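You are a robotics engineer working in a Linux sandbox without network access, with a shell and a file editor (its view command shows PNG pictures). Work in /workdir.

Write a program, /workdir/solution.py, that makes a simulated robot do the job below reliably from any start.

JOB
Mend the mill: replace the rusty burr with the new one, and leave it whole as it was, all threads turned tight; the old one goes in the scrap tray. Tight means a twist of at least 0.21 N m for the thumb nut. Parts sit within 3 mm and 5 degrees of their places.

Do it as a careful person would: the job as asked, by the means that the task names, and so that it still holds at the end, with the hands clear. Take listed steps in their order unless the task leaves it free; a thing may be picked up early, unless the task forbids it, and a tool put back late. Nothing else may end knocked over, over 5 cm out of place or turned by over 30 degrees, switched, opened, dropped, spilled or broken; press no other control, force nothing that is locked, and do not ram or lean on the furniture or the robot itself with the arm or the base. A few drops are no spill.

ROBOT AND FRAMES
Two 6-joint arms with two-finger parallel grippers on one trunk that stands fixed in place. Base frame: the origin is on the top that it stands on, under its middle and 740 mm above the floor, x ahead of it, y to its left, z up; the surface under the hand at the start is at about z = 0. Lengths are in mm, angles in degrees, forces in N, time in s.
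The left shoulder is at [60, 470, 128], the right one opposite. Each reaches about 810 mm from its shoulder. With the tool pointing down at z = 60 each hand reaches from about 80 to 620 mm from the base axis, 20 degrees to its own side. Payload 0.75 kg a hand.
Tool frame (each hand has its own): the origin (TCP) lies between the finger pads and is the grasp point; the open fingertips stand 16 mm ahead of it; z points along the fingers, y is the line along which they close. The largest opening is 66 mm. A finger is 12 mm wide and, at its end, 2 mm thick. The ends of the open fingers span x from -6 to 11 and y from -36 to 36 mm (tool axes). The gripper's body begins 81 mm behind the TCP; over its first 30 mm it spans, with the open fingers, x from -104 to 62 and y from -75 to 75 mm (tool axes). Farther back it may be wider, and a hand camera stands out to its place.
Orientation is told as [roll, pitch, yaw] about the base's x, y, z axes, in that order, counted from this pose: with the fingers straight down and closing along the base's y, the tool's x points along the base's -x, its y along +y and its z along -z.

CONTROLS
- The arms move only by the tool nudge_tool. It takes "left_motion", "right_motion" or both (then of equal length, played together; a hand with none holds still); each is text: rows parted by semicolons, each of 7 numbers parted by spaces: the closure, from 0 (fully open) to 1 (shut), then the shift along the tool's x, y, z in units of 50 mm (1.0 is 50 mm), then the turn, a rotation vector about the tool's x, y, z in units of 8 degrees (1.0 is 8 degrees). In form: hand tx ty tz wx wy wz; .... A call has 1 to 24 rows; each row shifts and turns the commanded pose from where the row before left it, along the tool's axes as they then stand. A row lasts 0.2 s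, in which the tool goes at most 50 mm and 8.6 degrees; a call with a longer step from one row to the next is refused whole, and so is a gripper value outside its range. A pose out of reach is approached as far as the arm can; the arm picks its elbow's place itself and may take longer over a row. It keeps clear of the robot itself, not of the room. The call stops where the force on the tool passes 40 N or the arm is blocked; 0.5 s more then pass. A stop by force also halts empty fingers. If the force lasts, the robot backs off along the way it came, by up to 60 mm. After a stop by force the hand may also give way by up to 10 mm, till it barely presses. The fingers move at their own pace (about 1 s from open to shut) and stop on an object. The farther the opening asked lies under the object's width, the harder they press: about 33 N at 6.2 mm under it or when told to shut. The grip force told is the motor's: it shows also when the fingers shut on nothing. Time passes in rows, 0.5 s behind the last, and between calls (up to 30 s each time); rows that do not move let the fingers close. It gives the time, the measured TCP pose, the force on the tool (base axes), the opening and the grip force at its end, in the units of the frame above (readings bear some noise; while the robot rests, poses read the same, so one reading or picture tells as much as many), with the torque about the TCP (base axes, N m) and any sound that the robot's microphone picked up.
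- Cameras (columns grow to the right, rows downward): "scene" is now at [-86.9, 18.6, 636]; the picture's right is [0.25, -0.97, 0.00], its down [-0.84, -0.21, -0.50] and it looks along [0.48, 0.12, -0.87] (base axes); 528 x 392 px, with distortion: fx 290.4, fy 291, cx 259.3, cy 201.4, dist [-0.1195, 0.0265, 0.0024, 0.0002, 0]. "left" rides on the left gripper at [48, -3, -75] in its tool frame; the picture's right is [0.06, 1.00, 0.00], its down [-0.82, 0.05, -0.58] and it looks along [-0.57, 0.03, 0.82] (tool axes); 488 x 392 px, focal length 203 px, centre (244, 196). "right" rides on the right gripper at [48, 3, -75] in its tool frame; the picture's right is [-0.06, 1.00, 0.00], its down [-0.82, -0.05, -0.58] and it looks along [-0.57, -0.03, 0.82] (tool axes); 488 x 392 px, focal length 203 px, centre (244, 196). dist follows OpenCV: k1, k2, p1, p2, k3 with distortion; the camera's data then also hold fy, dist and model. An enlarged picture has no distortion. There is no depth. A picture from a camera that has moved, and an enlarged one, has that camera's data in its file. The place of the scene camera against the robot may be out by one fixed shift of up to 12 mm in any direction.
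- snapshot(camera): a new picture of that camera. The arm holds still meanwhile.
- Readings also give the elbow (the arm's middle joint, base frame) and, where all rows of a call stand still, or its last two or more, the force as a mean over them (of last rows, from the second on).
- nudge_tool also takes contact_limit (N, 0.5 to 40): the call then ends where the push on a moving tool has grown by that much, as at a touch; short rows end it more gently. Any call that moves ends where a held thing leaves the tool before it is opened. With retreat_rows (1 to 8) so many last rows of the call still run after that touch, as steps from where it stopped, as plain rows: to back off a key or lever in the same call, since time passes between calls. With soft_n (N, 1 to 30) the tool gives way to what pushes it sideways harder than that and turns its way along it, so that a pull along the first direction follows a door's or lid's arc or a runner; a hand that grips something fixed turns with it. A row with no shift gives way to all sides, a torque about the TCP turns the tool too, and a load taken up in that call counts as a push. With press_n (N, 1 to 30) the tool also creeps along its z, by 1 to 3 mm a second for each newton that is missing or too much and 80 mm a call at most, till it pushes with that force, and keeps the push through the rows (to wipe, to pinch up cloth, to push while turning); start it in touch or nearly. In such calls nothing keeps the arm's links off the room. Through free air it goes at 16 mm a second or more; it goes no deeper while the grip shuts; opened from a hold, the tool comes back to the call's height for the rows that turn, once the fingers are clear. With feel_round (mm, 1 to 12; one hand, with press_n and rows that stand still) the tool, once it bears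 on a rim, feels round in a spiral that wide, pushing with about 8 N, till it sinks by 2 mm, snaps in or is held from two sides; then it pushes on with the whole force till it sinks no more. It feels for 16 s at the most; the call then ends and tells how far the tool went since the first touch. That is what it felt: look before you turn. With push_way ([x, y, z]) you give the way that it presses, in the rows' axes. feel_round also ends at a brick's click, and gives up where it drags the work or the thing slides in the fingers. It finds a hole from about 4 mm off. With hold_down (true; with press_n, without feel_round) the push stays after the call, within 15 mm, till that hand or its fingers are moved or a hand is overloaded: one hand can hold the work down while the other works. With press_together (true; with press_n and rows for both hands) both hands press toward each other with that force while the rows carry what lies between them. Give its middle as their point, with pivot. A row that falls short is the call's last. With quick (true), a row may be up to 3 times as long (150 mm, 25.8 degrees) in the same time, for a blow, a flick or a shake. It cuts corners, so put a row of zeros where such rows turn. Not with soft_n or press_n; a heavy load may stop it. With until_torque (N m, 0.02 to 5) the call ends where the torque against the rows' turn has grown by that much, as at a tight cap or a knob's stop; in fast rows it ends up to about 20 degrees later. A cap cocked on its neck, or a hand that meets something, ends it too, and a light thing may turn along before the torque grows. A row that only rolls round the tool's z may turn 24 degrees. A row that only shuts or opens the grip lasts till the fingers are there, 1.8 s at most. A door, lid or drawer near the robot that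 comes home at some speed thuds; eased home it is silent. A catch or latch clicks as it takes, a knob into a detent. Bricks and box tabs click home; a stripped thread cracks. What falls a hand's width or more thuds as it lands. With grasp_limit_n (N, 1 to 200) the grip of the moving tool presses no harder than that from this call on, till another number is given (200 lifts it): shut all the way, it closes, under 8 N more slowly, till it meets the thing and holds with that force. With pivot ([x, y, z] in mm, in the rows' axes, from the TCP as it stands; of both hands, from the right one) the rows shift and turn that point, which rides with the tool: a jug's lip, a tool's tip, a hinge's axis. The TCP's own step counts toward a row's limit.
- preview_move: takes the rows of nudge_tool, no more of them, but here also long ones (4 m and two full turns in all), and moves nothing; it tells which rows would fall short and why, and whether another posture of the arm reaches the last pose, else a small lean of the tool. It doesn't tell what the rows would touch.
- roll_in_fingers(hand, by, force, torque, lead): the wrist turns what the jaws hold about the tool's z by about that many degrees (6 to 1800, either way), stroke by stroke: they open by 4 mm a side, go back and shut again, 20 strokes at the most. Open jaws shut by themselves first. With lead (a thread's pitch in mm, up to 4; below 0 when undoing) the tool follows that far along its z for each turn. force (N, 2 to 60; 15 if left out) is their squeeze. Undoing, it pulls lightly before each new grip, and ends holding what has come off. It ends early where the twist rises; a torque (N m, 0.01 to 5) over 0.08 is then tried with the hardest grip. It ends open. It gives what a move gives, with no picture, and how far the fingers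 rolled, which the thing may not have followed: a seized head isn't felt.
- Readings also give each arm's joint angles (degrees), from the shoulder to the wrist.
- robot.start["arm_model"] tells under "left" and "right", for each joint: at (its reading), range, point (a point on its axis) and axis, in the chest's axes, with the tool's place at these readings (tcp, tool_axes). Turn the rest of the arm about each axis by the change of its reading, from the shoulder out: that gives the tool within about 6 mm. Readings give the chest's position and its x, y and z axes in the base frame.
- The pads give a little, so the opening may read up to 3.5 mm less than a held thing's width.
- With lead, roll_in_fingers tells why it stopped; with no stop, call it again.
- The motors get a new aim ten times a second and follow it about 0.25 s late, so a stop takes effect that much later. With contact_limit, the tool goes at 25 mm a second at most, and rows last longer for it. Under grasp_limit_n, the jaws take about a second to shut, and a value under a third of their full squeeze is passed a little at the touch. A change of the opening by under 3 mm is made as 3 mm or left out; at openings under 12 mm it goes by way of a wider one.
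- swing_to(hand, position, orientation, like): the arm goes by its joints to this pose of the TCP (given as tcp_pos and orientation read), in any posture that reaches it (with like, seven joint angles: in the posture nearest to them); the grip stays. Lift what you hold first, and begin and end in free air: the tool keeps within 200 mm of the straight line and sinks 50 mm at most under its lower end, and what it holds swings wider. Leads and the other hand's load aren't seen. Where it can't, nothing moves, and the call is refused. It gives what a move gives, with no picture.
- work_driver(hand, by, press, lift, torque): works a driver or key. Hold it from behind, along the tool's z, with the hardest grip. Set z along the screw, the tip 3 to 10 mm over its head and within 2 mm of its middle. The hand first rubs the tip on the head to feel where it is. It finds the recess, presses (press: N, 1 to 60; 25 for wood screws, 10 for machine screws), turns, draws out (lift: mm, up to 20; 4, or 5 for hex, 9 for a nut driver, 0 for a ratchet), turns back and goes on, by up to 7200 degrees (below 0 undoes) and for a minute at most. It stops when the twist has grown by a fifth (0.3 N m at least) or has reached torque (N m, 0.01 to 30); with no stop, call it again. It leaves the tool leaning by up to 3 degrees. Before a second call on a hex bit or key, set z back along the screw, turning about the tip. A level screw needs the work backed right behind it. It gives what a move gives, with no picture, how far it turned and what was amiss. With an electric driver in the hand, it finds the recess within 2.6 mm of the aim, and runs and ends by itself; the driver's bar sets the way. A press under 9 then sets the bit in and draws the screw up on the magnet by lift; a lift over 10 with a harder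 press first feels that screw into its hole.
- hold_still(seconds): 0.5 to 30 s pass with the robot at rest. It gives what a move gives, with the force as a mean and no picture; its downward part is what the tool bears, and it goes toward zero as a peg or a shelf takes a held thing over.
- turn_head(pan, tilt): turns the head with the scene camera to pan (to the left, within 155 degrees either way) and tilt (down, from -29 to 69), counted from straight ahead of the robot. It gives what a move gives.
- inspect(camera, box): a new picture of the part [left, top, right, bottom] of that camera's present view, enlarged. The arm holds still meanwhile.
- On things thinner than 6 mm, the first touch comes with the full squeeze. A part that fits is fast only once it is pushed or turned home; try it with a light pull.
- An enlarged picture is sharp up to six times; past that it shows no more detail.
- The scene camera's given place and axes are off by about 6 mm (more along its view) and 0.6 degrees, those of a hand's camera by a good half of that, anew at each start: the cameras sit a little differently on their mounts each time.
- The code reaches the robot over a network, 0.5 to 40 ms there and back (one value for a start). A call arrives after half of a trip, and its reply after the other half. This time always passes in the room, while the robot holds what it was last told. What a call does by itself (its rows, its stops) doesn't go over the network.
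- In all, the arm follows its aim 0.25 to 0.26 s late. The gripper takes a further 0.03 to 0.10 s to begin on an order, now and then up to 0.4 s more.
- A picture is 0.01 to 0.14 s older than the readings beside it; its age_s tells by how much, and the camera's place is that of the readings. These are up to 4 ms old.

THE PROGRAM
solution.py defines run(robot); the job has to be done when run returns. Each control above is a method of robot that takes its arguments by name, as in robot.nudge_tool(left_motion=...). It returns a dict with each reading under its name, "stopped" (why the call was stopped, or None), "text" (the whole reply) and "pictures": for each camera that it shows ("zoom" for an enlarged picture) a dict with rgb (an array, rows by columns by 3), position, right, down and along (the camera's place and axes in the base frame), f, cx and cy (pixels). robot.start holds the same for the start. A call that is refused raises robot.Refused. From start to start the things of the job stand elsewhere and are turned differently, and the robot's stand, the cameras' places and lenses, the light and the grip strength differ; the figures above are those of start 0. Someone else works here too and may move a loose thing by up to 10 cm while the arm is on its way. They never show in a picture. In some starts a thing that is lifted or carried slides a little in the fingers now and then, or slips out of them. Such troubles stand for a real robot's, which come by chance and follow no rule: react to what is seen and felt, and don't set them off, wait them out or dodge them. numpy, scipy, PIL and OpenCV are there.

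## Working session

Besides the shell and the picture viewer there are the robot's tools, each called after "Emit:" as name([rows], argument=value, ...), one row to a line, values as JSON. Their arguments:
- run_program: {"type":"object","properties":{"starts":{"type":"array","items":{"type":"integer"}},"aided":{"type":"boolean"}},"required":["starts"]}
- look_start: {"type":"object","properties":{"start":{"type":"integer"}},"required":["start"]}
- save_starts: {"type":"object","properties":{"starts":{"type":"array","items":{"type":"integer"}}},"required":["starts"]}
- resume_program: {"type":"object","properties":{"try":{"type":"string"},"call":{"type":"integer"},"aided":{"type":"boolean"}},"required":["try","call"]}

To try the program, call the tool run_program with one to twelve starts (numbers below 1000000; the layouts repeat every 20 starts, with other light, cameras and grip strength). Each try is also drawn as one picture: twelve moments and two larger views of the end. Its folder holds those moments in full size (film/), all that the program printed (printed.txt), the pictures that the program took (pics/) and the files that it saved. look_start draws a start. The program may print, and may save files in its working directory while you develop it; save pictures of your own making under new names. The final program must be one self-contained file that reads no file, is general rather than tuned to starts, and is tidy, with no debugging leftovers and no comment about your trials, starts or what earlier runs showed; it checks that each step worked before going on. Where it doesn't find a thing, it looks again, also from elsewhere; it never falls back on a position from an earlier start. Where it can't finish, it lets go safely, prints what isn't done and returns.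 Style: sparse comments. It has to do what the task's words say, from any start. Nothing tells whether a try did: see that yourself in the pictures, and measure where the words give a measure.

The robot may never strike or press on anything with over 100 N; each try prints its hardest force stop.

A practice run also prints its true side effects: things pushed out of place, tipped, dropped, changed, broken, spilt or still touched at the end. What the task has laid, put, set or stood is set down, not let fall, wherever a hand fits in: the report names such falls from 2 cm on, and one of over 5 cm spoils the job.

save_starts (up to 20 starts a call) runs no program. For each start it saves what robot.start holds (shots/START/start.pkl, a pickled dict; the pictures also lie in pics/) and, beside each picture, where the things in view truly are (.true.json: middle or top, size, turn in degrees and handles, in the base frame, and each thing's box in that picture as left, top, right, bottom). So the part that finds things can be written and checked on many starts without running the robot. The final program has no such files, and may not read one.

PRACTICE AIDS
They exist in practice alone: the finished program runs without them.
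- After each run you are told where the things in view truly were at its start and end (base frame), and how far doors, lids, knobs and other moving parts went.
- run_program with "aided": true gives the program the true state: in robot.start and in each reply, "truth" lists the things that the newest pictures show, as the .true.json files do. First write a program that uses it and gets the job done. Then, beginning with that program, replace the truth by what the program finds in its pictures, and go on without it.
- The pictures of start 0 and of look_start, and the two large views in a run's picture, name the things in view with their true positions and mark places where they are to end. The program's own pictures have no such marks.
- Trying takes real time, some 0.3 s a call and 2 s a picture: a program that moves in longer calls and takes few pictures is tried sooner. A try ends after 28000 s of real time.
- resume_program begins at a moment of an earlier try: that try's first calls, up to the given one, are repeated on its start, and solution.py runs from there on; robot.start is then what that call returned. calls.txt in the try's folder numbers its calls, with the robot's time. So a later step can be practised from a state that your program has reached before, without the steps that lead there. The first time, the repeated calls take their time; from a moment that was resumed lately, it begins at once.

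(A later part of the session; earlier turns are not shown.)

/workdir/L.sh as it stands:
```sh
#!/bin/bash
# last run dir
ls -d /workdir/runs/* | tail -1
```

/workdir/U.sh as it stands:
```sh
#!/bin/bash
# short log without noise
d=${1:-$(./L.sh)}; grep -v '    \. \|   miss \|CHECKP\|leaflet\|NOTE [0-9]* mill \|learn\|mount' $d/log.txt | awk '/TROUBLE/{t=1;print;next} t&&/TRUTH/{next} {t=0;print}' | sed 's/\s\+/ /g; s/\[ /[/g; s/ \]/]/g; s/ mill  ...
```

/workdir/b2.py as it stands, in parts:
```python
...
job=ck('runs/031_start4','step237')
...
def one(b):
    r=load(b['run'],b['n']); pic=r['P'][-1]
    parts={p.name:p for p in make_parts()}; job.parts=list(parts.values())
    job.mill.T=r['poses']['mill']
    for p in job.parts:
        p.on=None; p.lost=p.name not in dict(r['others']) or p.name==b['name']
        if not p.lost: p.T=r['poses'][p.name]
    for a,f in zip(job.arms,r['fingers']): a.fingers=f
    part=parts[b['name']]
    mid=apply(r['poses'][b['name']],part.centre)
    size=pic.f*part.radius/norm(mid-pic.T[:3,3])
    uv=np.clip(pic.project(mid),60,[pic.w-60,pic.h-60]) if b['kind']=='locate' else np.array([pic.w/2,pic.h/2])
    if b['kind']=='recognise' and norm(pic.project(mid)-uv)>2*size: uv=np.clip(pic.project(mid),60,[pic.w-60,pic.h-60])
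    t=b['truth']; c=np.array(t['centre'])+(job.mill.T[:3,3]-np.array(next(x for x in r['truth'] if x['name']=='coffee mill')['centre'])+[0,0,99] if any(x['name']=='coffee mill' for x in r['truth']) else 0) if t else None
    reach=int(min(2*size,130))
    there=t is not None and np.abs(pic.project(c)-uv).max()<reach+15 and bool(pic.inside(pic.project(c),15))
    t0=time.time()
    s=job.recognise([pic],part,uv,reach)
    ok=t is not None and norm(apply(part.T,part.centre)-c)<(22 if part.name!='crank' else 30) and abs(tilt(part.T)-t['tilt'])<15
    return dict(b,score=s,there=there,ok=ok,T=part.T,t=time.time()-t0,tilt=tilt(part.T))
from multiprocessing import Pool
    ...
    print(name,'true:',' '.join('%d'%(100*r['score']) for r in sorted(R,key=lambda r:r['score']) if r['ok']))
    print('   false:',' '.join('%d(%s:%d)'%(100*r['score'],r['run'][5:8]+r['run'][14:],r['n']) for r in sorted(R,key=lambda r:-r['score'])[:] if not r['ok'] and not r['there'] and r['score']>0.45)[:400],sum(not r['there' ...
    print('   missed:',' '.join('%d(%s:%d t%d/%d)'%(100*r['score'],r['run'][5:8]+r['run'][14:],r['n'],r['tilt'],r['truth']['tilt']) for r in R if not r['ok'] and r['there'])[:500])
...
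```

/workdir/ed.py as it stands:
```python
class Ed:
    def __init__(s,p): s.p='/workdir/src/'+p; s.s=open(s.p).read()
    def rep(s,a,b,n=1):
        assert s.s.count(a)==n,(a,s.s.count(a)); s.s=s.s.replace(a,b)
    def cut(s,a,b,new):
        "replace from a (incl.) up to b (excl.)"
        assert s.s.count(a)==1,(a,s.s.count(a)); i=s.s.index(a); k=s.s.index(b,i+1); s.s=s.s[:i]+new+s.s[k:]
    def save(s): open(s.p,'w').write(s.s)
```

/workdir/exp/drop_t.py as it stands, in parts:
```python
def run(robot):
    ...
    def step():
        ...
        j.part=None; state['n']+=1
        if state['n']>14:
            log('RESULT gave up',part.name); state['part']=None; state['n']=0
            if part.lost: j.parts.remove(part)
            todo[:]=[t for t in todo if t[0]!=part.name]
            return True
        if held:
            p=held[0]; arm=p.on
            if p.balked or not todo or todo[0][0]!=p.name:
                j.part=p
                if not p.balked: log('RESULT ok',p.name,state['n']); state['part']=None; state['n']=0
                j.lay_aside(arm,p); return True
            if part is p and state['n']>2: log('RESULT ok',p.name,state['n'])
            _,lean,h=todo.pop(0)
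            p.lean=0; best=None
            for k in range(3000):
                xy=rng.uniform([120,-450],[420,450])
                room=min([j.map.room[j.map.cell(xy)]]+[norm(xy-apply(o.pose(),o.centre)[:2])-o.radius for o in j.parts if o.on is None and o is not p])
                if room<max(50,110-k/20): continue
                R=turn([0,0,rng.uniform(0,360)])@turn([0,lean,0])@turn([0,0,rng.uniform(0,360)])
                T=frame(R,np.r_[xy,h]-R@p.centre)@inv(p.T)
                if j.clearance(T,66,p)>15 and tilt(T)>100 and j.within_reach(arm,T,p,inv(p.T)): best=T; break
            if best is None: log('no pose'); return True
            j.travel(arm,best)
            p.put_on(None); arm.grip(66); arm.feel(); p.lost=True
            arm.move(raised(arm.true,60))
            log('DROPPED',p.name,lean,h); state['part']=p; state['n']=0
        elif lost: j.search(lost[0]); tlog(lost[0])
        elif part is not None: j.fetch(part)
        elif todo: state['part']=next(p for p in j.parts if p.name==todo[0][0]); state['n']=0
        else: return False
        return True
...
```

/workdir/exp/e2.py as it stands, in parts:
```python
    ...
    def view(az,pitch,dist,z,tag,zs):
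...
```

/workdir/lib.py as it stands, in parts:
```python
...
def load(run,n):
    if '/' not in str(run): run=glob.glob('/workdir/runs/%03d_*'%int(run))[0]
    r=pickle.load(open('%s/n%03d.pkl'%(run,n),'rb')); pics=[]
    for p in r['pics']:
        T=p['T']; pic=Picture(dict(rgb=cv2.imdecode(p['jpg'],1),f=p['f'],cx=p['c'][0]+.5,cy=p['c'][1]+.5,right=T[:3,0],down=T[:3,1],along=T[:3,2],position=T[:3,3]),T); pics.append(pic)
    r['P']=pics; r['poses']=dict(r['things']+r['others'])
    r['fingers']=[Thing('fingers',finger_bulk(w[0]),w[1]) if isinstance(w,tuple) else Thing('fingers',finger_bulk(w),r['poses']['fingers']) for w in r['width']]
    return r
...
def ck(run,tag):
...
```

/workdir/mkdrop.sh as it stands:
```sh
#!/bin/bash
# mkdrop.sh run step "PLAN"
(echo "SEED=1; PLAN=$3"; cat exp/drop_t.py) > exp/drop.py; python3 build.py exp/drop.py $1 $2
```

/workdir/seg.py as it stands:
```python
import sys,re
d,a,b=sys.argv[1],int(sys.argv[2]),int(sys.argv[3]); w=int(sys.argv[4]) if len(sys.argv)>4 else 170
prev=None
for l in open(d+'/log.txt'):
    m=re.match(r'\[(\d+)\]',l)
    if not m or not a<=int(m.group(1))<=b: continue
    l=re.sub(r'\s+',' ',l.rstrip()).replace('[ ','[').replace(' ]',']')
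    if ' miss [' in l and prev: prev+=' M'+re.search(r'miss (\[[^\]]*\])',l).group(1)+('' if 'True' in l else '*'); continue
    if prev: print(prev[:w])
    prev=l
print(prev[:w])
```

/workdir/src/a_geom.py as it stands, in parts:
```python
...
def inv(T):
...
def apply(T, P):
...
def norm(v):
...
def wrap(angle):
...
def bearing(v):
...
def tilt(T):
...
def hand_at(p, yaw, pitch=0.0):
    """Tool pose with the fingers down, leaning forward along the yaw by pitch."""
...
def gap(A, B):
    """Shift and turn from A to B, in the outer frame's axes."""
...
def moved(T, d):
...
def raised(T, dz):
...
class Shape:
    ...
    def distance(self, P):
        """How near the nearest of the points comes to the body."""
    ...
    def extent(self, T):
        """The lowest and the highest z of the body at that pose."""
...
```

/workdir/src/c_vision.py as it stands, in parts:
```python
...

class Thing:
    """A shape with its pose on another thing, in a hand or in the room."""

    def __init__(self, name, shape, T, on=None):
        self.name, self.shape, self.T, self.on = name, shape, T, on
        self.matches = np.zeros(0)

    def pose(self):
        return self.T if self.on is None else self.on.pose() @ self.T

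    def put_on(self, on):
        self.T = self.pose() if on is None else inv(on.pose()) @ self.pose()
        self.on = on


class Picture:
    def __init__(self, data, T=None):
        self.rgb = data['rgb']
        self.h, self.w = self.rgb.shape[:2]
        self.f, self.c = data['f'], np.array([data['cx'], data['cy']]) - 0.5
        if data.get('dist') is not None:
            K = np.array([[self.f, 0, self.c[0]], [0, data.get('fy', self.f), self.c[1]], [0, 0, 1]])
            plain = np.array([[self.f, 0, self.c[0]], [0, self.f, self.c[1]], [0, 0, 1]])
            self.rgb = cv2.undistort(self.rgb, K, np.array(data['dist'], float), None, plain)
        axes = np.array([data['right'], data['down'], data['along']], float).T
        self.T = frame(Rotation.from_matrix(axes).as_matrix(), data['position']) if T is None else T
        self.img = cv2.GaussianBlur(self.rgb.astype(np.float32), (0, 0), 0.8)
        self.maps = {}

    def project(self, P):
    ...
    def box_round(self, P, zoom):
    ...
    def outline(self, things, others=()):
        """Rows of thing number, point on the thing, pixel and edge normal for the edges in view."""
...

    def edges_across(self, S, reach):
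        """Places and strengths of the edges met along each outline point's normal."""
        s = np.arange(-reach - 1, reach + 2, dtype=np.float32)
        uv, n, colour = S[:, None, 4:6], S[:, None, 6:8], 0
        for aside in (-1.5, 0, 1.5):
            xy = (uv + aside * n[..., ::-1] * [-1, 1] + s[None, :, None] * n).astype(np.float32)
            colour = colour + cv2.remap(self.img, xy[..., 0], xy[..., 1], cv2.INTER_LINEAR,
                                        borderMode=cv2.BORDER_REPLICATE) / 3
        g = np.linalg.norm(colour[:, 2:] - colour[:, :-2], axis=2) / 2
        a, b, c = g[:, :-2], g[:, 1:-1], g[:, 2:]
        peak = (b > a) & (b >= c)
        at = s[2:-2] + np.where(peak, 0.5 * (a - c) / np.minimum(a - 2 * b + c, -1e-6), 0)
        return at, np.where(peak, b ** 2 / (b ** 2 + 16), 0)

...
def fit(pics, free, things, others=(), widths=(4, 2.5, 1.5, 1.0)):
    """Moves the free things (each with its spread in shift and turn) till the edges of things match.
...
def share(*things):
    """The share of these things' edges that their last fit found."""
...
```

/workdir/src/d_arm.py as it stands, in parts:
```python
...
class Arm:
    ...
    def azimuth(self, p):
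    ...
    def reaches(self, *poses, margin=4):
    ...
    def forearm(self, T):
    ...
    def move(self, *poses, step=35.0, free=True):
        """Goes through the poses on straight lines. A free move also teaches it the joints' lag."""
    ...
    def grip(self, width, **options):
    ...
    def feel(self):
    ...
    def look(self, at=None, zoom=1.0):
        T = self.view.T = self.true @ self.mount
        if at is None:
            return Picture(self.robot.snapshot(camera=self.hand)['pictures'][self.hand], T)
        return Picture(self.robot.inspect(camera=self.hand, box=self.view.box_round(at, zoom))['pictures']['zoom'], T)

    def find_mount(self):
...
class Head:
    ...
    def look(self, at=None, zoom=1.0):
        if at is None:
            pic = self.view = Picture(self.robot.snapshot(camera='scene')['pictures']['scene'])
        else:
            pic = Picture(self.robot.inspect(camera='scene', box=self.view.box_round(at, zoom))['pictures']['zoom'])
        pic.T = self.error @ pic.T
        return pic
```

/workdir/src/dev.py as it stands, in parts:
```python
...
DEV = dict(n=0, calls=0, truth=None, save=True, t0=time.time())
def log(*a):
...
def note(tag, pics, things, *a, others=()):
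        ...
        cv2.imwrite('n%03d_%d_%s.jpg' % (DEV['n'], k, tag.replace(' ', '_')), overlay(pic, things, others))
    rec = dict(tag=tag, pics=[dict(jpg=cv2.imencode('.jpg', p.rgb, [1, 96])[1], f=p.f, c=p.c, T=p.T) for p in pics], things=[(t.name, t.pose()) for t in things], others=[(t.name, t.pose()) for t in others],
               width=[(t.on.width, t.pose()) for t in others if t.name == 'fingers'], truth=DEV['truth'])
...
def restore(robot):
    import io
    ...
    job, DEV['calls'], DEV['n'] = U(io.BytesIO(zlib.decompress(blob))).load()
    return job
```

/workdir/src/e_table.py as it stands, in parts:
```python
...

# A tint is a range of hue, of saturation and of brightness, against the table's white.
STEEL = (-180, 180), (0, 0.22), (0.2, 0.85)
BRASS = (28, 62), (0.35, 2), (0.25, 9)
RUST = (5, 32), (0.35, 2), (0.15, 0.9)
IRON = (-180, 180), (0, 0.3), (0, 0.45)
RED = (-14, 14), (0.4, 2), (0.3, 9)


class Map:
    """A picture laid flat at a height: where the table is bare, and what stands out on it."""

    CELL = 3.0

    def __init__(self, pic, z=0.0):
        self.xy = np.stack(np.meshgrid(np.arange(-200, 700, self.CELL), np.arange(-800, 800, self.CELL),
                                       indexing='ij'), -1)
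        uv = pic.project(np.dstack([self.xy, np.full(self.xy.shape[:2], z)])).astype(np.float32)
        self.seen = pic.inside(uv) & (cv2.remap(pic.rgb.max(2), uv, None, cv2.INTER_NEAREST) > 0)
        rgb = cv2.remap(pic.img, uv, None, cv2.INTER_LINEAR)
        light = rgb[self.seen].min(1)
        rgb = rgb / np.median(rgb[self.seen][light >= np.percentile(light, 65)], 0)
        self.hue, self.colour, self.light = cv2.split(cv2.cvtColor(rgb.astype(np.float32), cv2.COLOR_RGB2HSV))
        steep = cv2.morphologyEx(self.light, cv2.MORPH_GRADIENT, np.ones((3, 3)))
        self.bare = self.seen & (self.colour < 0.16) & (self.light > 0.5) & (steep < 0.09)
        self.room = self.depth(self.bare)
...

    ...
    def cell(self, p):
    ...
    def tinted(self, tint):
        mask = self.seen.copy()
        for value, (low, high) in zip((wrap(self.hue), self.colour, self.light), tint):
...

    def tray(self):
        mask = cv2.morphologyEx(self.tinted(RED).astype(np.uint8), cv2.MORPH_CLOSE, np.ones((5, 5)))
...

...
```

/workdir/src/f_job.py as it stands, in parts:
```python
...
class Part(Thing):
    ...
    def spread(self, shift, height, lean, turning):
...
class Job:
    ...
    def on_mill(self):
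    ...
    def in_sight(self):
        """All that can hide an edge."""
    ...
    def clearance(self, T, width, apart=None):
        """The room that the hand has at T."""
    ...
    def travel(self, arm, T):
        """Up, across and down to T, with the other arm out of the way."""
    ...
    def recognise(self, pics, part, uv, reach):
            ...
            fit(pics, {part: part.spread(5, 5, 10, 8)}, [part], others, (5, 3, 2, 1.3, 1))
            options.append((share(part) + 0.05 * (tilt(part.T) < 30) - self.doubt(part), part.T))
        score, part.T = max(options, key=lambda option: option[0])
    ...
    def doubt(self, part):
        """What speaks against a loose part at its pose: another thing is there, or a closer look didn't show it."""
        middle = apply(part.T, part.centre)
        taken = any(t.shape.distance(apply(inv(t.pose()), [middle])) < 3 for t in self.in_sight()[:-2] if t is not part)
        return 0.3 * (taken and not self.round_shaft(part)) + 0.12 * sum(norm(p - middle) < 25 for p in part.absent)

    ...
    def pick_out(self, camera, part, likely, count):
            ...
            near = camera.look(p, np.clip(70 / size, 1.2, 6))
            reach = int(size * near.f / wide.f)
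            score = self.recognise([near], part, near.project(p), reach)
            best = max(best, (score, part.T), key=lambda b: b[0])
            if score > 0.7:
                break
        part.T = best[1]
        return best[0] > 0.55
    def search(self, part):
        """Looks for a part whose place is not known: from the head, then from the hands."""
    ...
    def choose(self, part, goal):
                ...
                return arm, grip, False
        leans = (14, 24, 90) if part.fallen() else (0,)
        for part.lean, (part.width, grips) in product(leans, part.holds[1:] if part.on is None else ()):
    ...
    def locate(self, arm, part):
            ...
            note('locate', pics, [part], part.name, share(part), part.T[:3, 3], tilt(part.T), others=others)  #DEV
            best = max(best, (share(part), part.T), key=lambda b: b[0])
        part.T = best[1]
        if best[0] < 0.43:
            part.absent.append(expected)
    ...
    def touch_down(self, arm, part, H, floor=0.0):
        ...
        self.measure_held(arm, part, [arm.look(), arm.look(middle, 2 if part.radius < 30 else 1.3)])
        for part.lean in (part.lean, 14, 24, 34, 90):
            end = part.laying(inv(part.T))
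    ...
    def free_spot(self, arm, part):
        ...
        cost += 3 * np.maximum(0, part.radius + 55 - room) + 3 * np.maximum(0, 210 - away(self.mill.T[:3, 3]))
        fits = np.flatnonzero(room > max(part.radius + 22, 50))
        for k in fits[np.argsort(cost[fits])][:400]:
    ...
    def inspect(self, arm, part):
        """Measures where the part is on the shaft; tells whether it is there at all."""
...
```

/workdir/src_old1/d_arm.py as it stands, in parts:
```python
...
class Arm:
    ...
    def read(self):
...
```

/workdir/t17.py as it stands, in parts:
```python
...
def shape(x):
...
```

View /workdir/pics/m.png

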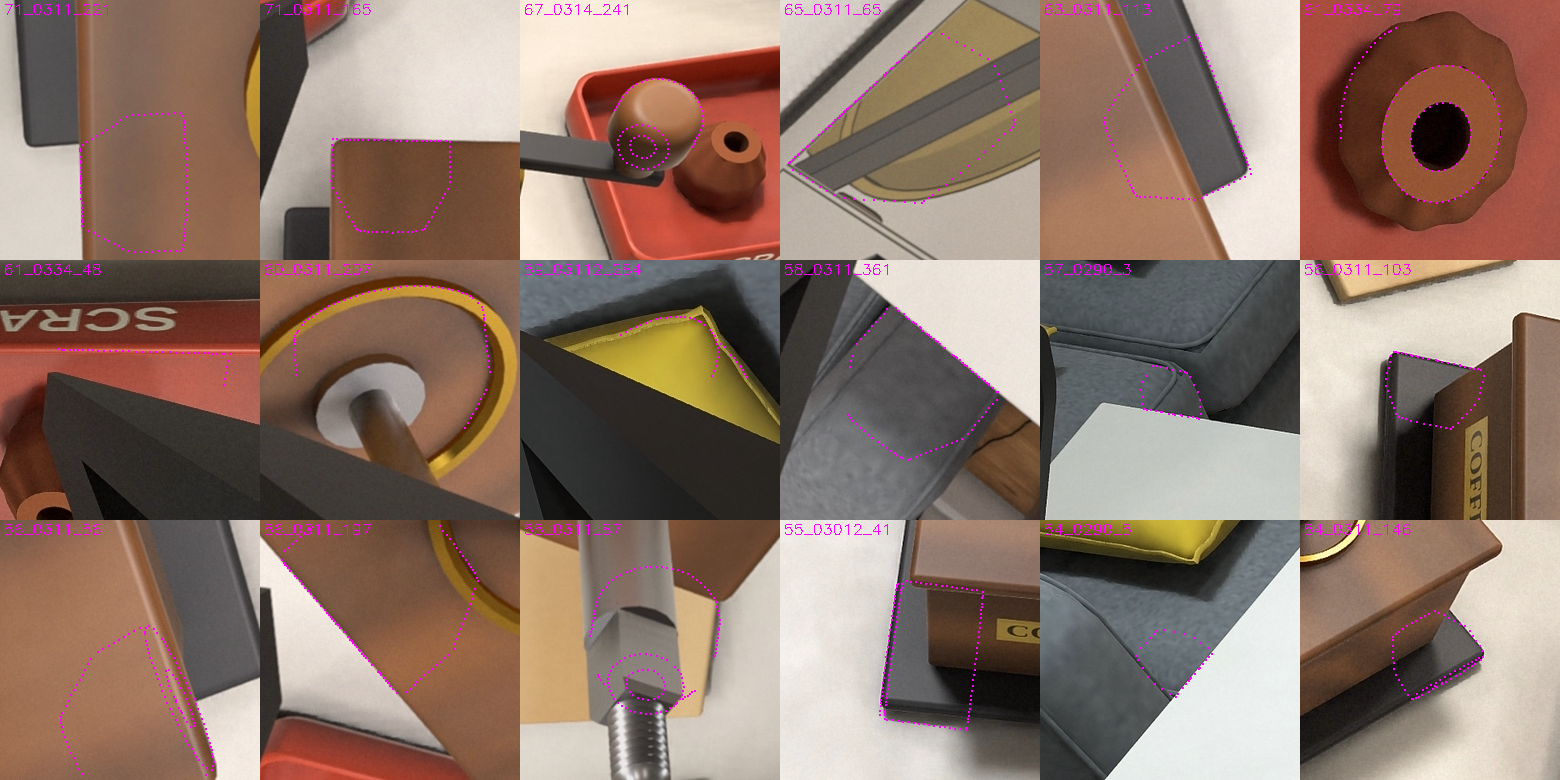

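```bash
cd /workdir && python3 - <<'E'
import glob,re
for d in sorted(glob.glob('runs/0*')):
    try: L=open(d+'/log.txt').read().split('\n')
    except: continue
    for i,l in enumerate(L):
        if 'TROUBLE' in l and ('left the tool' in l or 'shifted' in l or 'not in the fingers' in l):
            name=next((n for n in ('rusty burr','new burr','ring burr','hopper','crank','thumb nut') if l.strip().endswith(n)),'?')
            pos=[x for x in L[:i] if '    . ' in x][-3:]
            P=[re.search(r'\. (\w) ([\d.]+) \[([^\]]*)\]',x).groups() for x in pos]
            end=next((x for x in L[i:i+400] if 'TRUTH '+name in x and int(x[1:x.index(']')])>int(l[1:l.index(']')])),'')
            print(d[5:],l.split()[0],name,'|',re.sub(r'\(.*','',l.split('TROUBLE')[1])[:30],'|',[(p[1],[round(float(v)) for v in p[2].split()]) for p in P[-2:]],'->',re.sub(r'.*TRUTH [a-z ]*','',end)[:70])
E
```

```text
030_start2 [208] rusty burr |  Slip stopped in row 6  | [('343.80', [205, -19, 120]), ('345.90', [206, -18, 144])] -> [196.0, -4.0, 111.0] -68.00 0 mill [195.0, -5.0, 99.0]
030_start2 [278] new burr |  Slip stopped in row 6  | [('441.70', [362, 188, 25]), ('443.70', [361, 188, 53])] -> [404.0, 155.0, 14.0] -5.00 0 mill [195.0, -5.0, 99.0]
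030_start3 [268] new burr |  Slip stopped in row 6  | [('366.90', [253, 285, 57]), ('369.20', [254, 283, 176])] -> [262.0, 290.0, 23.0] -50.00 0 mill [317.0, 96.0, 99.0]
031_start1 [237] new burr |  Slip stopped in row 5  | [('363.80', [230, 365, 57]), ('365.90', [232, 365, 138])] -> [214.0, 412.0, 16.0] 123.00 117 mill [260.0, 131.0, 99.0]
031_start12 [751] hopper |  Stuck the hopper has shifted  | [('1041.90', [322, -41, 262]), ('1043.30', [323, -41, 262])] -> [593.0, -403.0, 26.0] 144.00 0 mill [276.0, -26.0, 99.0]
031_start7 [208] rusty burr |  Slip stopped in row 6  | [('305.80', [308, -32, 155]), ('307.80', [308, -31, 171])] -> [304.0, -29.0, 111.0] -90.00 0 mill [304.0, -29.0, 99.0]
031_start7 [439] hopper |  Stuck the hopper has shifted  | [('612.20', [338, -61, 260]), ('613.60', [351, -55, 261])] -> [570.0, -386.0, 26.0] -154.00 0 mill [304.0, -29.0, 99.0]
031_start9 [302] ring burr |  Slip stopped in row 7  | [('450.40', [69, 203, 55]), ('452.70', [64, 204, 180])] -> [100.0, 182.0, 17.0] -113.00 0 mill [303.0, 64.0, 99.0]
```

```bash
cd /workdir && cat > /tmp/e1.py <<'E'
from ed import Ed
e=Ed('c_vision.py')
e.rep('''class Thing:
''','''# A tint is a range of hue, of saturation and of brightness, against the table's white.
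STEEL = (-180, 180), (0, 0.22), (0.2, 0.85)
BRASS = (28, 62), (0.35, 2), (0.25, 9)
RUST = (5, 32), (0.35, 2), (0.15, 0.9)
IRON = (-180, 180), (0, 0.3), (0, 0.45)
RED = (-14, 14), (0.4, 2), (0.3, 9)


def white_of(pixels):
    light = pixels.min(1)
    return np.median(pixels[light >= np.percentile(light, 65)], 0)


def shades(rgb):
    hue, colour, light = cv2.split(cv2.cvtColor(rgb.astype(np.float32), cv2.COLOR_RGB2HSV))
    return wrap(hue), colour, light


def tinted(values, tint):
    return np.all([(low <= value) & (value <= high) for value, (low, high) in zip(values, tint)], 0)


class Thing:
''')
e.rep("    def __init__(self, data, T=None):","    def __init__(self, data, T=None, white=None):")
e.rep("        self.maps = {}\n","        self.white = white_of(self.img.reshape(-1, 3)) if white is None else white\n        self.maps = {}\n")
e.rep('''    def edges_across(self''','''    def likeness(self, part, others):
        """How sure the part's last fit is: by its edges, the colour within them and how much of it shows."""
        S = self.outline([part], others)
        if len(S) < 12:
            return 0.0
        uv, n = S[:, 4:6], S[:, 6:8]
        inward = n * np.sign(((self.project(apply(part.pose(), part.centre)) - uv) * n).sum(1, keepdims=True))
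        within = cv2.remap(self.img, np.float32([uv + 3 * inward, uv + 7 * inward]), None, cv2.INTER_LINEAR)
        colour, shows = tinted(shades(within / self.white), part.tint[:2]).mean(), len(S) / len(self.outline([part]))
        DEV['cs'] = colour, shows, share(part)  #DEV
        return share(part) * min(1, 0.4 + colour) * min(1, 0.3 + shows)

    def edges_across(self''')
e.save()
e=Ed('e_table.py')
e.cut("# A tint is a range","class Map:","")
e.s=e.s.replace("above\n\nclass Map","above\n\nclass Map")
e.cut("        light = rgb[self.seen].min(1)","        steep =",'''        self.hue, self.colour, self.light = shades(rgb / white_of(rgb[self.seen]))
''')
e.cut("        mask = self.seen.copy()","    def tray",'''        return self.seen & tinted((self.hue, self.colour, self.light), tint)

''')
e.save()
e=Ed('d_arm.py')
e.rep('''        return Picture(self.robot.inspect(camera=self.hand, box=self.view.box_round(at, zoom))['pictures']['zoom'], T)
''','''        reply = self.robot.inspect(camera=self.hand, box=self.view.box_round(at, zoom))
        return Picture(reply['pictures']['zoom'], T, self.view.white)
''')
e.rep("['pictures'][self.hand], T)","['pictures'][self.hand], T, self.view.white)")
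e.rep('''            pic = Picture(self.robot.inspect(camera='scene', box=self.view.box_round(at, zoom))['pictures']['zoom'])
''','''            reply = self.robot.inspect(camera='scene', box=self.view.box_round(at, zoom))
            pic = Picture(reply['pictures']['zoom'], None, self.view.white)
''')
e.save()
e=Ed('f_job.py')
e.rep("options.append((share(part) + 0.05 * (tilt(part.T) < 30) - self.doubt(part), part.T))","options.append((pics[-1].likeness(part, others) + 0.05 * (tilt(part.T) < 30) - self.doubt(part), part.T))")
e.rep("best = max(best, (share(part), part.T), key=lambda b: b[0])\n        part.T = best[1]\n        if best[0] < 0.43","best = max(best, (pics[-1].likeness(part, others), part.T), key=lambda b: b[0])\n        part.T = best[1]\n        if best[0] < 0.43")
e.rep("reach = int(size * near.f / wide.f)","reach = int(min(130, 2 * size * near.f / wide.f))")
e.rep("leans = (14, 24, 90) if","leans = (14, 24, 32, 90) if")
e.rep("for part.lean in (part.lean, 14, 24, 34, 90)","for part.lean in (part.lean, 14, 24, 32, 90)")
e.rep("        fits = np.flatnonzero(room","        cost += 3 * np.maximum(0, 280 - away(np.zeros(2))) * part.balked\n        fits = np.flatnonzero(room")
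e.save()
e=Ed('dev.py')
e.rep("f=p.f, c=p.c, T=p.T)","f=p.f, c=p.c, T=p.T, white=p.white)")
e.rep("    return job","    for v in [a.view for a in job.arms] + [job.head.view]: v.white = white_of(v.rgb.reshape(-1, 3).astype(np.float32))\n    return job")
e.save()
E
PYTHONPATH=. python3 /tmp/e1.py; head -12 src/e_table.py
python3 - <<'E'
s=open('/workdir/lib.py').read()
s=s.replace("    r['P']=pics;","""    st=pickle.load(open(run+'/start.pkl','rb'))['pictures']
    for p,pic in zip(r['pics'],pics):
        cam='scene' if pic.w>500 else ['left','right'][int(np.argmin([norm(w[1][:3,3]-pic.T[:3,3]) for w in sorted(r['width'],key=lambda w:-w[1][1,3])]))]
        pic.white=p.get('white',white_of(st[cam]['rgb'].reshape(-1,3).astype(np.float32)))
    r['P']=pics;""")
open('/workdir/lib.py','w').write(s)
s=open('/workdir/b2.py').read()
s=s.replace("    ok=t is","    fit([pic],{part:part.spread(1,1,1,1)},[part],job.in_sight(),(1,)); pic.likeness(part,job.in_sight())\n    ok=t is").replace("dict(b,score=s,","dict(b,cs=DEV.get('cs'),score=s,")
s=s.replace("    print('   false:'","    print('   colour:',np.percentile([r['cs'][0] for r in R if r['ok']],[0,10,50]),'shows',np.percentile([r['cs'][1] for r in R if r['ok']],[0,10,50]))\n    print('   false:'").replace("r['score']>0.45","r['score']>0.38").replace("[:400]","[:300]")
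open('/workdir/b2.py','w').write(s)
E
OMP_NUM_THREADS=1 python3 b2.py 2>&1 | tail -32
```

```text
# ---------------------------------------------------------------- the table, seen from above

class Map:
    """A picture laid flat at a height: where the table is bare, and what stands out on it."""

    CELL = 3.0

    def __init__(self, pic, z=0.0):
        self.xy = np.stack(np.meshgrid(np.arange(-200, 700, self.CELL), np.arange(-800, 800, self.CELL),
                                       indexing='ij'), -1)
crank true: 77 78 79 79 79 79 79 84 85 85 86
   colour: [0.75 0.76 0.77] shows [1. 1. 1.]
   false:  1
   missed: 
hopper true: 72 74 81 82 84 84 84 84 84 85 85 86 89 90
   colour: [0.74 0.76 0.79] shows [0.71 0.74 0.77]
   false:  0
   missed: 
new burr true: 51 51 52 61 64 64 65 65 66 67 68 68 69 69 69 69 69 69 70 70 70 70 71 72 72 72 72 72 73 73 74 74 75 75 75 76 76 76 77 77 77 78 79 79 79 81 81 82 82 82 84
   colour: [0.58 0.7  1.  ] shows [0.9 1.  1. ]
   false: 58(0311:361) 57(0290:3) 56(0311:103) 54(0290:5) 54(0311:221) 54(0311:146) 54(0311:46) 54(0311:113) 53(0311:52) 52(0311:65) 51(0311:53) 51(0311:54) 51(0311:28) 50(0311:229) 50(0311:72) 50(0311:135) 50(0311:357) 49(0311:143) 49(0311:152) 49(0311:93) 49(0311:220) 48(0311:292) 47(0311:119) 46(0311:94) 4 163
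   missed: 36(0302:36 t149/0)
ring burr true: 79 79 80 80 80 80 81 82 82 83 85 86 86 89
   colour: [0.85 0.85 0.96] shows [0.89 1.   1.  ]
   false: 55(03012:41) 3
   missed: 
rusty burr true: 65 65 65 65 67 67 68 71
   colour: [0.91 0.94 0.96] shows [1. 1. 1.]
   false:  0
   missed: 44(0314:241 t70/0)
thumb nut true: 67 69 71 71 72 73 75 77 80 81 82
   colour: [0.78 0.81 0.89] shows [0.49 1.   1.  ]
   false: 50(03112:358) 46(03112:219) 45(03112:330) 44(03112:221) 44(03112:213) 42(03112:361) 42(03112:246) 39(03112:258) 39(03112:210) 39(03112:205) 38(03112:214) 38(03112:276) 65
   missed: 
1.2054592902736831
```

```bash
cd /workdir && cat > /tmp/e1.py <<'E'
from ed import Ed
e=Ed('f_job.py')
e.rep('''        taken = any(t.shape.distance(apply(inv(t.pose()), [middle])) < 3 for t in self.in_sight()[:-2] if t is not part)
''','''        core = [middle, [*middle[:2], part.shape.extent(part.T)[0] + 7]]
        taken = any(t.shape.distance(apply(inv(t.pose()), core)) < 3 for t in self.in_sight()[:-2] if t is not part)
''')
e.rep("            if score > 0.7:\n                break\n        part.T = best[1]","            if score > 0.68:\n                break\n        part.T = best[1]")
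e.save()
E
PYTHONPATH=. python3 /tmp/e1.py; sed -i 's/SEED=1/SEED=${4:-1}/' mkdrop.sh; ./mkdrop.sh runs/031_start4 step237 "[('new burr',110,50),('new burr',70,110),('new burr',90,40),('ring burr',90,50),('ring burr',110,120)]" 2
```

```text
['[237] CHECKPOINT step237 real 432\n']
```

Emit:
resume_program(try="031_start4", call=237, aided=true)

```text
start 4: the program ran to its end; ended at 595 s after 119 calls; force stops 0; side effects: none; picture: runs/034_start4/film.png
truly, at the start (base frame, mm): coffee mill middle [208.0, -21.0, 99.0], turned -67.0 degrees; new burr middle [292.0, 152.0, 23.0], turned 14.0 degrees; ring burr middle [208.0, -21.0, 110.0], turned -67.0 degrees; bean hopper middle [208.0, -21.0, 145.0], turned -67.0 degrees; mill crank middle [224.0, -60.0, 196.0], turned -67.0 degrees; thumb nut middle [208.0, -21.0, 196.0], turned -67.0 degrees; rusty burr middle [208.0, -21.0, 111.0], turned -67.0 degrees; mill scrap top [340.0, -211.0, 4.0], turned -71.0 degrees; scrap tray middle [340.0, -211.0, 12.0], turned -71.0 degrees; coffee mill leaflet middle [556.0, -159.0, 133.0], turned -96.0 degrees; spare part board middle [295.0, 170.0, 5.0], turned -90.0 degrees
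truly, at the end (base frame, mm): coffee mill middle [208.0, -21.0, 99.0], turned -67.0 degrees; new burr middle [45.0, 120.0, 14.0], turned -19.0 degrees; ring burr middle [480.0, -525.0, 17.0], turned -138.0 degrees; bean hopper middle [312.0, -398.0, 26.0], turned -117.0 degrees; mill crank middle [149.0, -237.0, 18.0], turned 80.0 degrees; thumb nut middle [44.0, -178.0, 8.0], turned -123.0 degrees; rusty burr middle [339.0, -209.0, 18.0], turned -109.0 degrees; mill scrap top [340.0, -211.0, 4.0], turned -71.0 degrees; small yellow t-shirt middle [348.0, -611.0, 32.0], its own corners (two of the hem, then the upper outer ends) [[269.0, -615.0, 1.0], [341.0, -607.0, 1.0], [397.0, -709.0, 1.0], [293.0, -534.0, 1.0]], the middle of its top edge [432.0, -634.0, 5.0], 21% lying open; scrap tray middle [340.0, -211.0, 12.0], turned -71.0 degrees; spare part board middle [295.0, 170.0, 5.0], turned -90.0 degrees
Not done: the new burr is not in its place; the ring burr is not in its place; the hopper is not in its place; the crank is not in its place; the thumb nut is not in its place; the thumb nut is not tight
```

```bash
cd /workdir && ./U.sh | sed -n '/no pose\|DROPPED/,$p' | head -60
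```

```text
[268] no pose
[268] RESULT ok new burr 3
[273] DROPPED new burr 70 110
[278] NOTE 31 recognise new burr 0.73 [340.96 330.05 26.05] 119.01 
[278] TRUTH new burr [356.0, 330.0, 16.0] 152.00 117
[281] NOTE 32 locate new burr 0.64 [342.58 331.96 23.4] 116.70
[287] TRUTH new burr [356.0, 331.0, 16.0] 152.00 117
[293] held new burr 0.65 [-0.09 0.13 0.3 -0.02 0.1 0.19] at [13.75 0.13 9.76]
[300] down new burr [153.35 235.3 9.96] 31.44
[302] TRUTH new burr [161.0, 225.0, 14.0] 42.00 0
[306] NOTE 33 locate new burr 0.64 [157.01 234.77 0.21] 0.24
[314] TRUTH new burr [162.0, 226.0, 14.0] 42.00 0
[315] RESULT ok new burr 5
[315] no pose
[315] RESULT ok new burr 6
[319] held new burr 0.70 [-0.68 0.09 0.41 -0.1 -0.37 0.06] at [7.11 0.09 19.48]
[326] down new burr [40.47 130.14 0.72] 0.17
[328] TRUTH new burr [45.0, 120.0, 14.0] -19.00 0
[334] NOTE 34 locate ring burr 0.72 [25.03 -242.64 0.01] 0.32
[338] TRUTH ring burr [28.0, -252.0, 17.0] -39.00 0
[339] no pose
[339] RESULT ok ring burr 3
[339] no pose
[339] RESULT ok ring burr 4
[343] held ring burr 0.82 [-0.3 -0.02 -0.07 0.03 -0.41 -0.02] at [11.47 -0.02 24.64]
[351] down ring burr [477.27 -514.72 1.05] 0.75
[353] TRUTH ring burr [480.0, -525.0, 17.0] -138.00 0
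```

```bash
cd /workdir && python3 - <<'E'
s=open('/workdir/exp/drop_t.py').read()
a=s.index("            p.lean=0; best=None"); b=s.index("            log('DROPPED'")
s=s[:a]+'''            p.lean=0; opts=[]
            for k in range(600):
                xy=rng.uniform([120,-450],[420,450])
                room=min([j.map.room[j.map.cell(xy)]]+[norm(xy-apply(o.pose(),o.centre)[:2])-o.radius for o in j.parts if o.on is None and o is not p])
                if room<70: continue
                T=hand_at([*xy,h],arm.azimuth(xy)+rng.uniform(-150,150),rng.uniform(-70,70))
                opts.append((abs(tilt(T@p.T)-lean),T))
            for _,T in sorted(opts,key=lambda o:o[0]):
                N=hand_at([*T[:2,3],max(h,60)+60],bearing(T[:3,1])-90,0)
                if j.clearance(T,66,p)>15 and arm.reaches(T,N,raised(N,110),moved(T,gap(T,N)/2)) and all(t.shape.distance(apply(inv(t.pose()),arm.forearm(T)))>70 for t in j.on_mill()+j.fixed[:1]): break
            j.travel(arm,N); arm.move(T,step=25); lean=tilt(p.pose())
            p.put_on(None); arm.grip(66); arm.feel(); p.lost=True
            arm.move(raised(arm.true,25),N)
'''+s[b:]
s=s.replace("if p.balked or not todo or","if (p.balked and not (todo and todo[0][1]>125 and state['n']<4)) or not todo or")
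open('/workdir/exp/drop_t.py','w').write(s)
E
./mkdrop.sh runs/031_start4 step237 "[('ring burr',90,50),('ring burr',90,50),('ring burr',170,50),('new burr',95,40),('new burr',180,35)]" 3
```

```text
['[237] CHECKPOINT step237 real 432\n']
```

Emit:
resume_program(try="031_start4", call=237, aided=true)

```text
start 4: the program ran to its end; ended at 464 s after 54 calls; force stops 0; side effects: none; picture: runs/035_start4/film.png
truly, at the start (base frame, mm): coffee mill middle [208.0, -21.0, 99.0], turned -67.0 degrees; new burr middle [292.0, 152.0, 23.0], turned 14.0 degrees; ring burr middle [208.0, -21.0, 110.0], turned -67.0 degrees; bean hopper middle [208.0, -21.0, 145.0], turned -67.0 degrees; mill crank middle [224.0, -60.0, 196.0], turned -67.0 degrees; thumb nut middle [208.0, -21.0, 196.0], turned -67.0 degrees; rusty burr middle [208.0, -21.0, 111.0], turned -67.0 degrees; mill scrap top [340.0, -211.0, 4.0], turned -71.0 degrees; scrap tray middle [340.0, -211.0, 12.0], turned -71.0 degrees; coffee mill leaflet middle [556.0, -159.0, 133.0], turned -96.0 degrees; spare part board middle [295.0, 170.0, 5.0], turned -90.0 degrees
truly, at the end (base frame, mm): coffee mill middle [208.0, -21.0, 99.0], turned -67.0 degrees; new burr middle [292.0, 152.0, 23.0], turned 14.0 degrees; ring burr middle [28.0, -253.0, 17.0], turned -38.0 degrees; bean hopper middle [312.0, -398.0, 26.0], turned -117.0 degrees; mill crank middle [149.0, -237.0, 18.0], turned 80.0 degrees; thumb nut middle [44.0, -178.0, 8.0], turned -123.0 degrees; rusty burr middle [339.0, -209.0, 18.0], turned -109.0 degrees; mill scrap top [340.0, -211.0, 4.0], turned -71.0 degrees; small yellow t-shirt middle [348.0, -611.0, 32.0], its own corners (two of the hem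, then the upper outer ends) [[269.0, -615.0, 1.0], [341.0, -607.0, 1.0], [397.0, -709.0, 1.0], [293.0, -534.0, 1.0]], the middle of its top edge [432.0, -634.0, 5.0], 21% lying open; scrap tray middle [340.0, -211.0, 12.0], turned -71.0 degrees; spare part board middle [295.0, 170.0, 5.0], turned -90.0 degrees
a pose is out of reach
a pose is out of reach
Not done: the new burr is not in its place; the ring burr is not in its place; the hopper is not in its place; the crank is not in its place; the thumb nut is not in its place; the thumb nut is not tight
```

```bash
cd /workdir && ./U.sh | sed -n '/no pose\|DROPPED/,$p' | head -90
```

```text
(no output)
```

```bash
cd /workdir && python3 seg.py runs/035_start4 262 300 150 | grep -v TRUTH | tail -32
```

```text
[263] . r 405.50 [224.13 -336.68 75.15] [0.9 -26.7 -38.7] F [0.8 0.2 -6.] tw -0.03 w 65.90 0.10 M[2.62 -0.28 2.94 0.33 -0.37 0.61]
[263] CHECKPOINT step263 real 53
[264] . r 409.10 [221.11 -334.46 80.81] [0.3 -27.1 -39.3] F [-0.5 0.4 4.5] tw 0.05 w 65.90 0.00 M[0.16 1.93 -1.99 -0.53 -0.04 -0.36]
[266] NOTE 24 locate ring burr 0.75 [220.57 -336.33 0.54] 0.74
[267] . r 411.40 [220.64 -336.42 42.89] [0.3 -27. -38.7] F [0.2 1.5 4.] tw 0.07 w 65.90 0.20 M[-0.16 0.02 0.55 -0. 0.28 -0.06]
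[268] . r 412.90 [219.78 -337.77 27.76] [0.6 -27.2 -38.8] F [0.5 1. 4.3] tw 0.02 w 65.90 0.10 M[-1.02 -1.33 -0.58 -0. -0.15 -0.14]
[269] . r 413.80 [219.97 -337.96 27.47] [0.4 -27.2 -38.7] F [-2.7 -4.4 -0.2] tw -0.05 w 65.90 0.10 M[-0.83 -1.52 -0.88 -0.13 -0.04 -0.13]
[270] . r 414.70 [220.18 -337.66 27.66] [0.5 -27.2 -38.7] F [-1.9 -4.9 -0.7] tw 0.01 w 65.90 0.00 M[-0.62 -1.22 -0.68 -0.07 -0.09 -0.08]
[271] . r 415.70 [221.08 -336.15 28.75] [0.5 -27.2 -38.7] F [-1.5 -5. -0.3] tw -0.05 w 65.90 0.00 M[0.28 0.29 0.41 -0.06 -0.09 -0.07]
[272] . r 417.30 [221.18 -335.95 28.85] [0.6 -27.2 -38.8] F [-0.9 -1.6 -0.2] tw -0.02 w 52.50 33.20
[273] . r 419.00 [221.14 -335.27 59.59] [0.5 -27.2 -38.6] F [0.8 0.3 -8.] tw -0.06 w 52.50 32.90 M[-0.04 0.68 0.74 0.05 0.26 0.38]
[273] CHECKPOINT step273 real 66
[273] RESULT ok ring burr 5
[273] TROUBLE Trouble a pose is out of reach None
[274] . r 435.10 [138.98 -297.78 235.66] [-2.3 -16.8 20.3] F [1.5 4.2 2.8] tw 0.04 w 52.50 32.70
[275] . r 440.50 [25.89 -245.03 230.44] [-2.6 -23.5 100.1] F [1. -0.3 -1.2] tw -0.01 w 52.50 32.60
[276] . r 443.00 [28.45 -249.04 54.26] [-1.9 -24.1 102.1] F [-0.7 0.5 2.5] tw -0.04 w 52.50 32.50 M[3.5 -4.63 -4.04 -0.83 -0.5 0.18]
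[278] held ring burr 0.79 [0.05 0.04 -0.14 -0.08 0.08 0.04] at [12.59 0.04 25.24]
[279] . r 444.60 [24.74 -243.74 38.46] [-1.4 -25. 101.7] F [-0.2 0.7 2.3] tw -0.10 w 52.50 32.50 M[-0.19 0.61 -0.75 -0.14 0.03 -0.22]
[280] . r 445.50 [24.86 -244.63 37.65] [-1.4 -25. 101.7] F [-0.3 -0.3 2.9] tw -0.11 w 52.50 33.50 M[-0.07 -0.29 0.95 -0.14 0.03 -0.22]*
[281] . r 446.40 [25.45 -244.3 35.37] [-1.4 -25. 101.8] F [-1. 0. 3.6] tw -0.05 w 52.50 32.60 M[0.52 0.05 1.17 -0.13 0.01 -0.15]*
[282] . r 447.40 [24.99 -243.77 32.37] [-1.3 -25. 101.7] F [0.9 1. 3.2] tw 0.06 w 52.50 32.30 M[0.06 0.57 0.67 -0.15 0.06 -0.23]*
[283] . r 448.30 [24.69 -244.89 30.14] [-1.4 -25.1 101.7] F [1.4 1.3 3.2] tw 0.05 w 52.50 32.40 M[-0.24 -0.55 0.94 -0.04 -0.03 -0.3]*
[284] . r 449.20 [24.59 -244.45 28.36] [-1.4 -25.2 102.] F [-0.4 0.6 5.] tw -0.07 w 52.50 32.80 M[-0.34 -0.1 1.66 0.07 -0.03 -0.02]*
[285] . r 450.10 [24.94 -242.74 28.05] [-1.3 -25.8 101.5] F [0.8 -2.4 13.7] tw 0.08 w 52.30 32.20 M[0.01 1.61 3.85 0.64 0.15 -0.51]*
[285] down ring burr [24.93 -243.08 -0.16] 0.65
[286] . r 452.10 [24.92 -242.84 27.95] [-1.3 -25.7 101.5] F [0. 0.8 -1.4] tw 0.02 w 65.90 0.00
[287] . r 454.10 [23.78 -242.03 75.58] [-1.6 -26.3 100.9] F [0.2 0.6 -5.2] tw 0.05 w 65.90 0.00 M[-1.15 0.81 2.63 0.56 0.19 -0.29]
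[288] . r 455.00 [23.67 -241.84 75.88] [-1.6 -26.3 100.9] F [1.3 1.5 -6.3] tw 0.04 w 65.90 0.00
[289] . r 460.30 [201.15 -391. 278.25] [4.5 -7.6 32.5] F [-1.9 -0.3 -5.3] tw -0.03 w 65.90 0.10
[290] . r 463.40 [298.03 -466.64 297.41] [-1. 0.5 0.] F [-4.6 0.6 -6.5] tw -0.06 w 65.90 0.10 M[7.93 3.46 -2.59 1.12 0.44 0.56]
[291] . l 464.40 [300.3 470.5 325.] [0. 0.9 -0.1] F [0. -0.5 -0.4] tw 0.02 w 65.90 0.00
```

```bash
cd /workdir && cat > /tmp/t.py <<'E'
from lib import *
j=ck('runs/035_start4','step273'); p=j.ring; arm=p.on; rng=np.random.default_rng(1); h=50
c=np.zeros(6)
for k in range(600):
    xy=rng.uniform([120,-450],[420,450])
    room=min([j.map.room[j.map.cell(xy)]]+[norm(xy-apply(o.pose(),o.centre)[:2])-o.radius for o in j.parts if o.on is None and o is not p])
    if room<70: continue
    T=hand_at([*xy,h],arm.azimuth(xy)+rng.uniform(-150,150),rng.uniform(-70,70))
    N=hand_at([*T[:2,3],max(h,60)+60],bearing(T[:3,1])-90,0)
    c+=[1,j.clearance(T,66,p)>15,arm.reaches(T),arm.reaches(N),arm.reaches(raised(N,110)),xy[1]<0]
print(c, arm.hand)
E
PYTHONPATH=. python3 /tmp/t.py
```

```text
Traceback (most recent call last):
  File "/tmp/t.py", line 1, in <module>
    from lib import *
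  File "/workdir/lib.py", line 1, in <module>
    import glob,pickle,cv2,numpy as np,os
ModuleNotFoundError: No module named 'cv2'
```

```bash
cd /workdir && echo "PP=$PYTHONPATH"; cp /tmp/t.py tt.py; python3 tt.py
```

```text
[112.  76.   1.   0.   0.   0.] right
```

```bash
cd /workdir && sed -i 's/xy=rng.uniform(\[120,-450\],\[420,450\])/xy=rng.uniform([120,-450],[460,450]); xy[1]=abs(xy[1])*np.sign(arm.shoulder[1])/; s/if room<70: continue/if room<48: continue/; s/range(600)/range(3000)/; s/raised(N,110)/raised(N,70)/' exp/drop_t.py && ./mkdrop.sh runs/031_start4 step237 "[('new burr',95,40),('new burr',180,35),('ring burr',90,50),('ring burr',90,50),('ring burr',170,50)]" 3
```

```text
['[237] CHECKPOINT step237 real 432\n']
```

Emit:
resume_program(try="031_start4", call=237, aided=true)

```text
start 4: the program ran to its end; ended at 710 s after 167 calls; force stops 0; side effects: none; picture: runs/036_start4/film.png
truly, at the start (base frame, mm): coffee mill middle [208.0, -21.0, 99.0], turned -67.0 degrees; new burr middle [292.0, 152.0, 23.0], turned 14.0 degrees; ring burr middle [208.0, -21.0, 110.0], turned -67.0 degrees; bean hopper middle [208.0, -21.0, 145.0], turned -67.0 degrees; mill crank middle [224.0, -60.0, 196.0], turned -67.0 degrees; thumb nut middle [208.0, -21.0, 196.0], turned -67.0 degrees; rusty burr middle [208.0, -21.0, 111.0], turned -67.0 degrees; mill scrap top [340.0, -211.0, 4.0], turned -71.0 degrees; scrap tray middle [340.0, -211.0, 12.0], turned -71.0 degrees; coffee mill leaflet middle [556.0, -159.0, 133.0], turned -96.0 degrees; spare part board middle [295.0, 170.0, 5.0], turned -90.0 degrees
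truly, at the end (base frame, mm): 
the right arm fell short
the right arm fell short
Not done: the new burr is not in its place; the ring burr is not in its place; the hopper is not in its place; the crank is not in its place; the thumb nut is not in its place; the thumb nut is not tight
```

```bash
cd /workdir && ./U.sh | sed -n '/no pose\|DROPPED/,$p' | head -90
```

```text
[271] DROPPED new burr 80.75 40
[277] NOTE 31 recognise new burr 0.70 [451.31 352.41 25.53] 117.82 
[277] TRUTH new burr [454.0, 332.0, 16.0] 0.00 117
[281] NOTE 32 locate new burr 0.75 [455.39 353.29 22.5] 116.79
[286] TRUTH new burr [454.0, 332.0, 16.0] 0.00 117
[287] RESULT ok new burr 3
[295] DROPPED new burr 127.51 35
[301] NOTE 34 recognise new burr 0.78 [120.66 227.68 26.87] 117.29 
[301] TRUTH new burr [133.0, 228.0, 16.0] 161.00 117
[305] NOTE 35 locate new burr 0.73 [120.12 229.54 21.67] 116.74
[311] TRUTH new burr [132.0, 229.0, 16.0] 161.00 117
[318] held new burr 0.69 [-0.97 0.3 -0.32 -0.39 -0.11 -0.83] at [-8.57 0.3 13.46]
[326] down new burr [418.63 135.14 9.69] 31.96
[328] TRUTH new burr [424.0, 122.0, 14.0] -61.00 0
[334] NOTE 36 locate new burr 0.64 [419.46 130.12 0.52] 0.79
[337] NOTE 37 locate new burr 0.69 [418.99 129.8 0.04] 1.10
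[342] TRUTH new burr [424.0, 122.0, 14.0] -60.00 0
[343] RESULT ok new burr 5
[347] held new burr 0.74 [-0.88 0.04 2.01 -0.24 -1.25 0.26] at [9.6 0.04 20.34]
[356] down new burr [25.98 191.77 -0.28] 0.43
[358] TRUTH new burr [29.0, 183.0, 14.0] 19.00 0
[362] NOTE 38 locate ring burr 0.74 [25.12 -242.78 0.2] 0.38
[366] TRUTH ring burr [28.0, -252.0, 17.0] -39.00 0
[373] DROPPED ring burr 67.06 50
[380] NOTE 40 recognise ring burr 0.73 [158.48 -269.85 31.85] 179.43 
[380] TRUTH ring burr [246.0, -311.0, 46.0] 58.00 67
[384] NOTE 41 locate ring burr 0.75 [157.7 -269.02 33.31] 179.06
[385] TROUBLE Trouble the right arm fell short ring burr
[393] NOTE 43 recognise ring burr 0.73 [158.55 -269.94 31.61] 179.40 
[393] TRUTH ring burr [246.0, -311.0, 46.0] 58.00 67
[398] NOTE 44 locate ring burr 0.72 [157.79 -268.85 33.25] 179.02
[399] TROUBLE Trouble the right arm fell short ring burr
```

```bash
cd /workdir && python3 seg.py runs/036_start4 380 386 260 | grep -v TRUTH;  grep "out of reach, app" runs/036_start4/log.txt | sed 's/.*hand out//' 
```

```text
[380] NOTE 40 recognise ring burr 0.73 [158.48 -269.85 31.85] 179.43 [(0.73, 179), (0.56, 0), (0.35, 152), (0.45, 120), (0.35, 154), (0.31, 75), (0.36, 19), (0.56, 0)]
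[380] CHECKPOINT step380 real 323
[381] . r 659.30 [233.48 -380.24 265.01] [25.7 -14.1 71.9] F [6.1 -0.2 3.5] tw 0.04 w 65.60 0.00
[382] . r 664.60 [174.15 -292.31 71.56] [3.6 -52.6 129.7] F [2.5 0.3 2.9] tw 0.01 w 65.60 0.10 M[-3.19 -0.04 1.31 -0.97 0.13 0.71]
[384] NOTE 41 locate ring burr 0.75 [157.7 -269.02 33.31] 179.06
[385] . r 666.20 [168.25 -286.81 57.42] [2.2 -53.7 126.1] F [1.6 0.6 4.1] tw -0.03 w 65.60 0.00 right hand out of reach, approached as far as the arm can: row 4 (row 4: the arm would meet the robot's body; short by 7.0 mm and 2.0 degrees)
[385] TROUBLE Trouble the right arm fell short ring burr
[386] . r 667.10 [168.17 -286.72 57.01] [2.4 -53.8 125.8] F [1. 0.5 4.] tw -0.02 w 65.60 0.10
 of reach, approached as far as the arm can: row 4 (row 4: the arm would meet the robot's body; short by 7.0 mm and 2.0 degrees)
 of reach, approached as far as the arm can: row 4 (row 4: the arm would meet the robot's body; short by 4.0 mm and 1.0 degrees)
```

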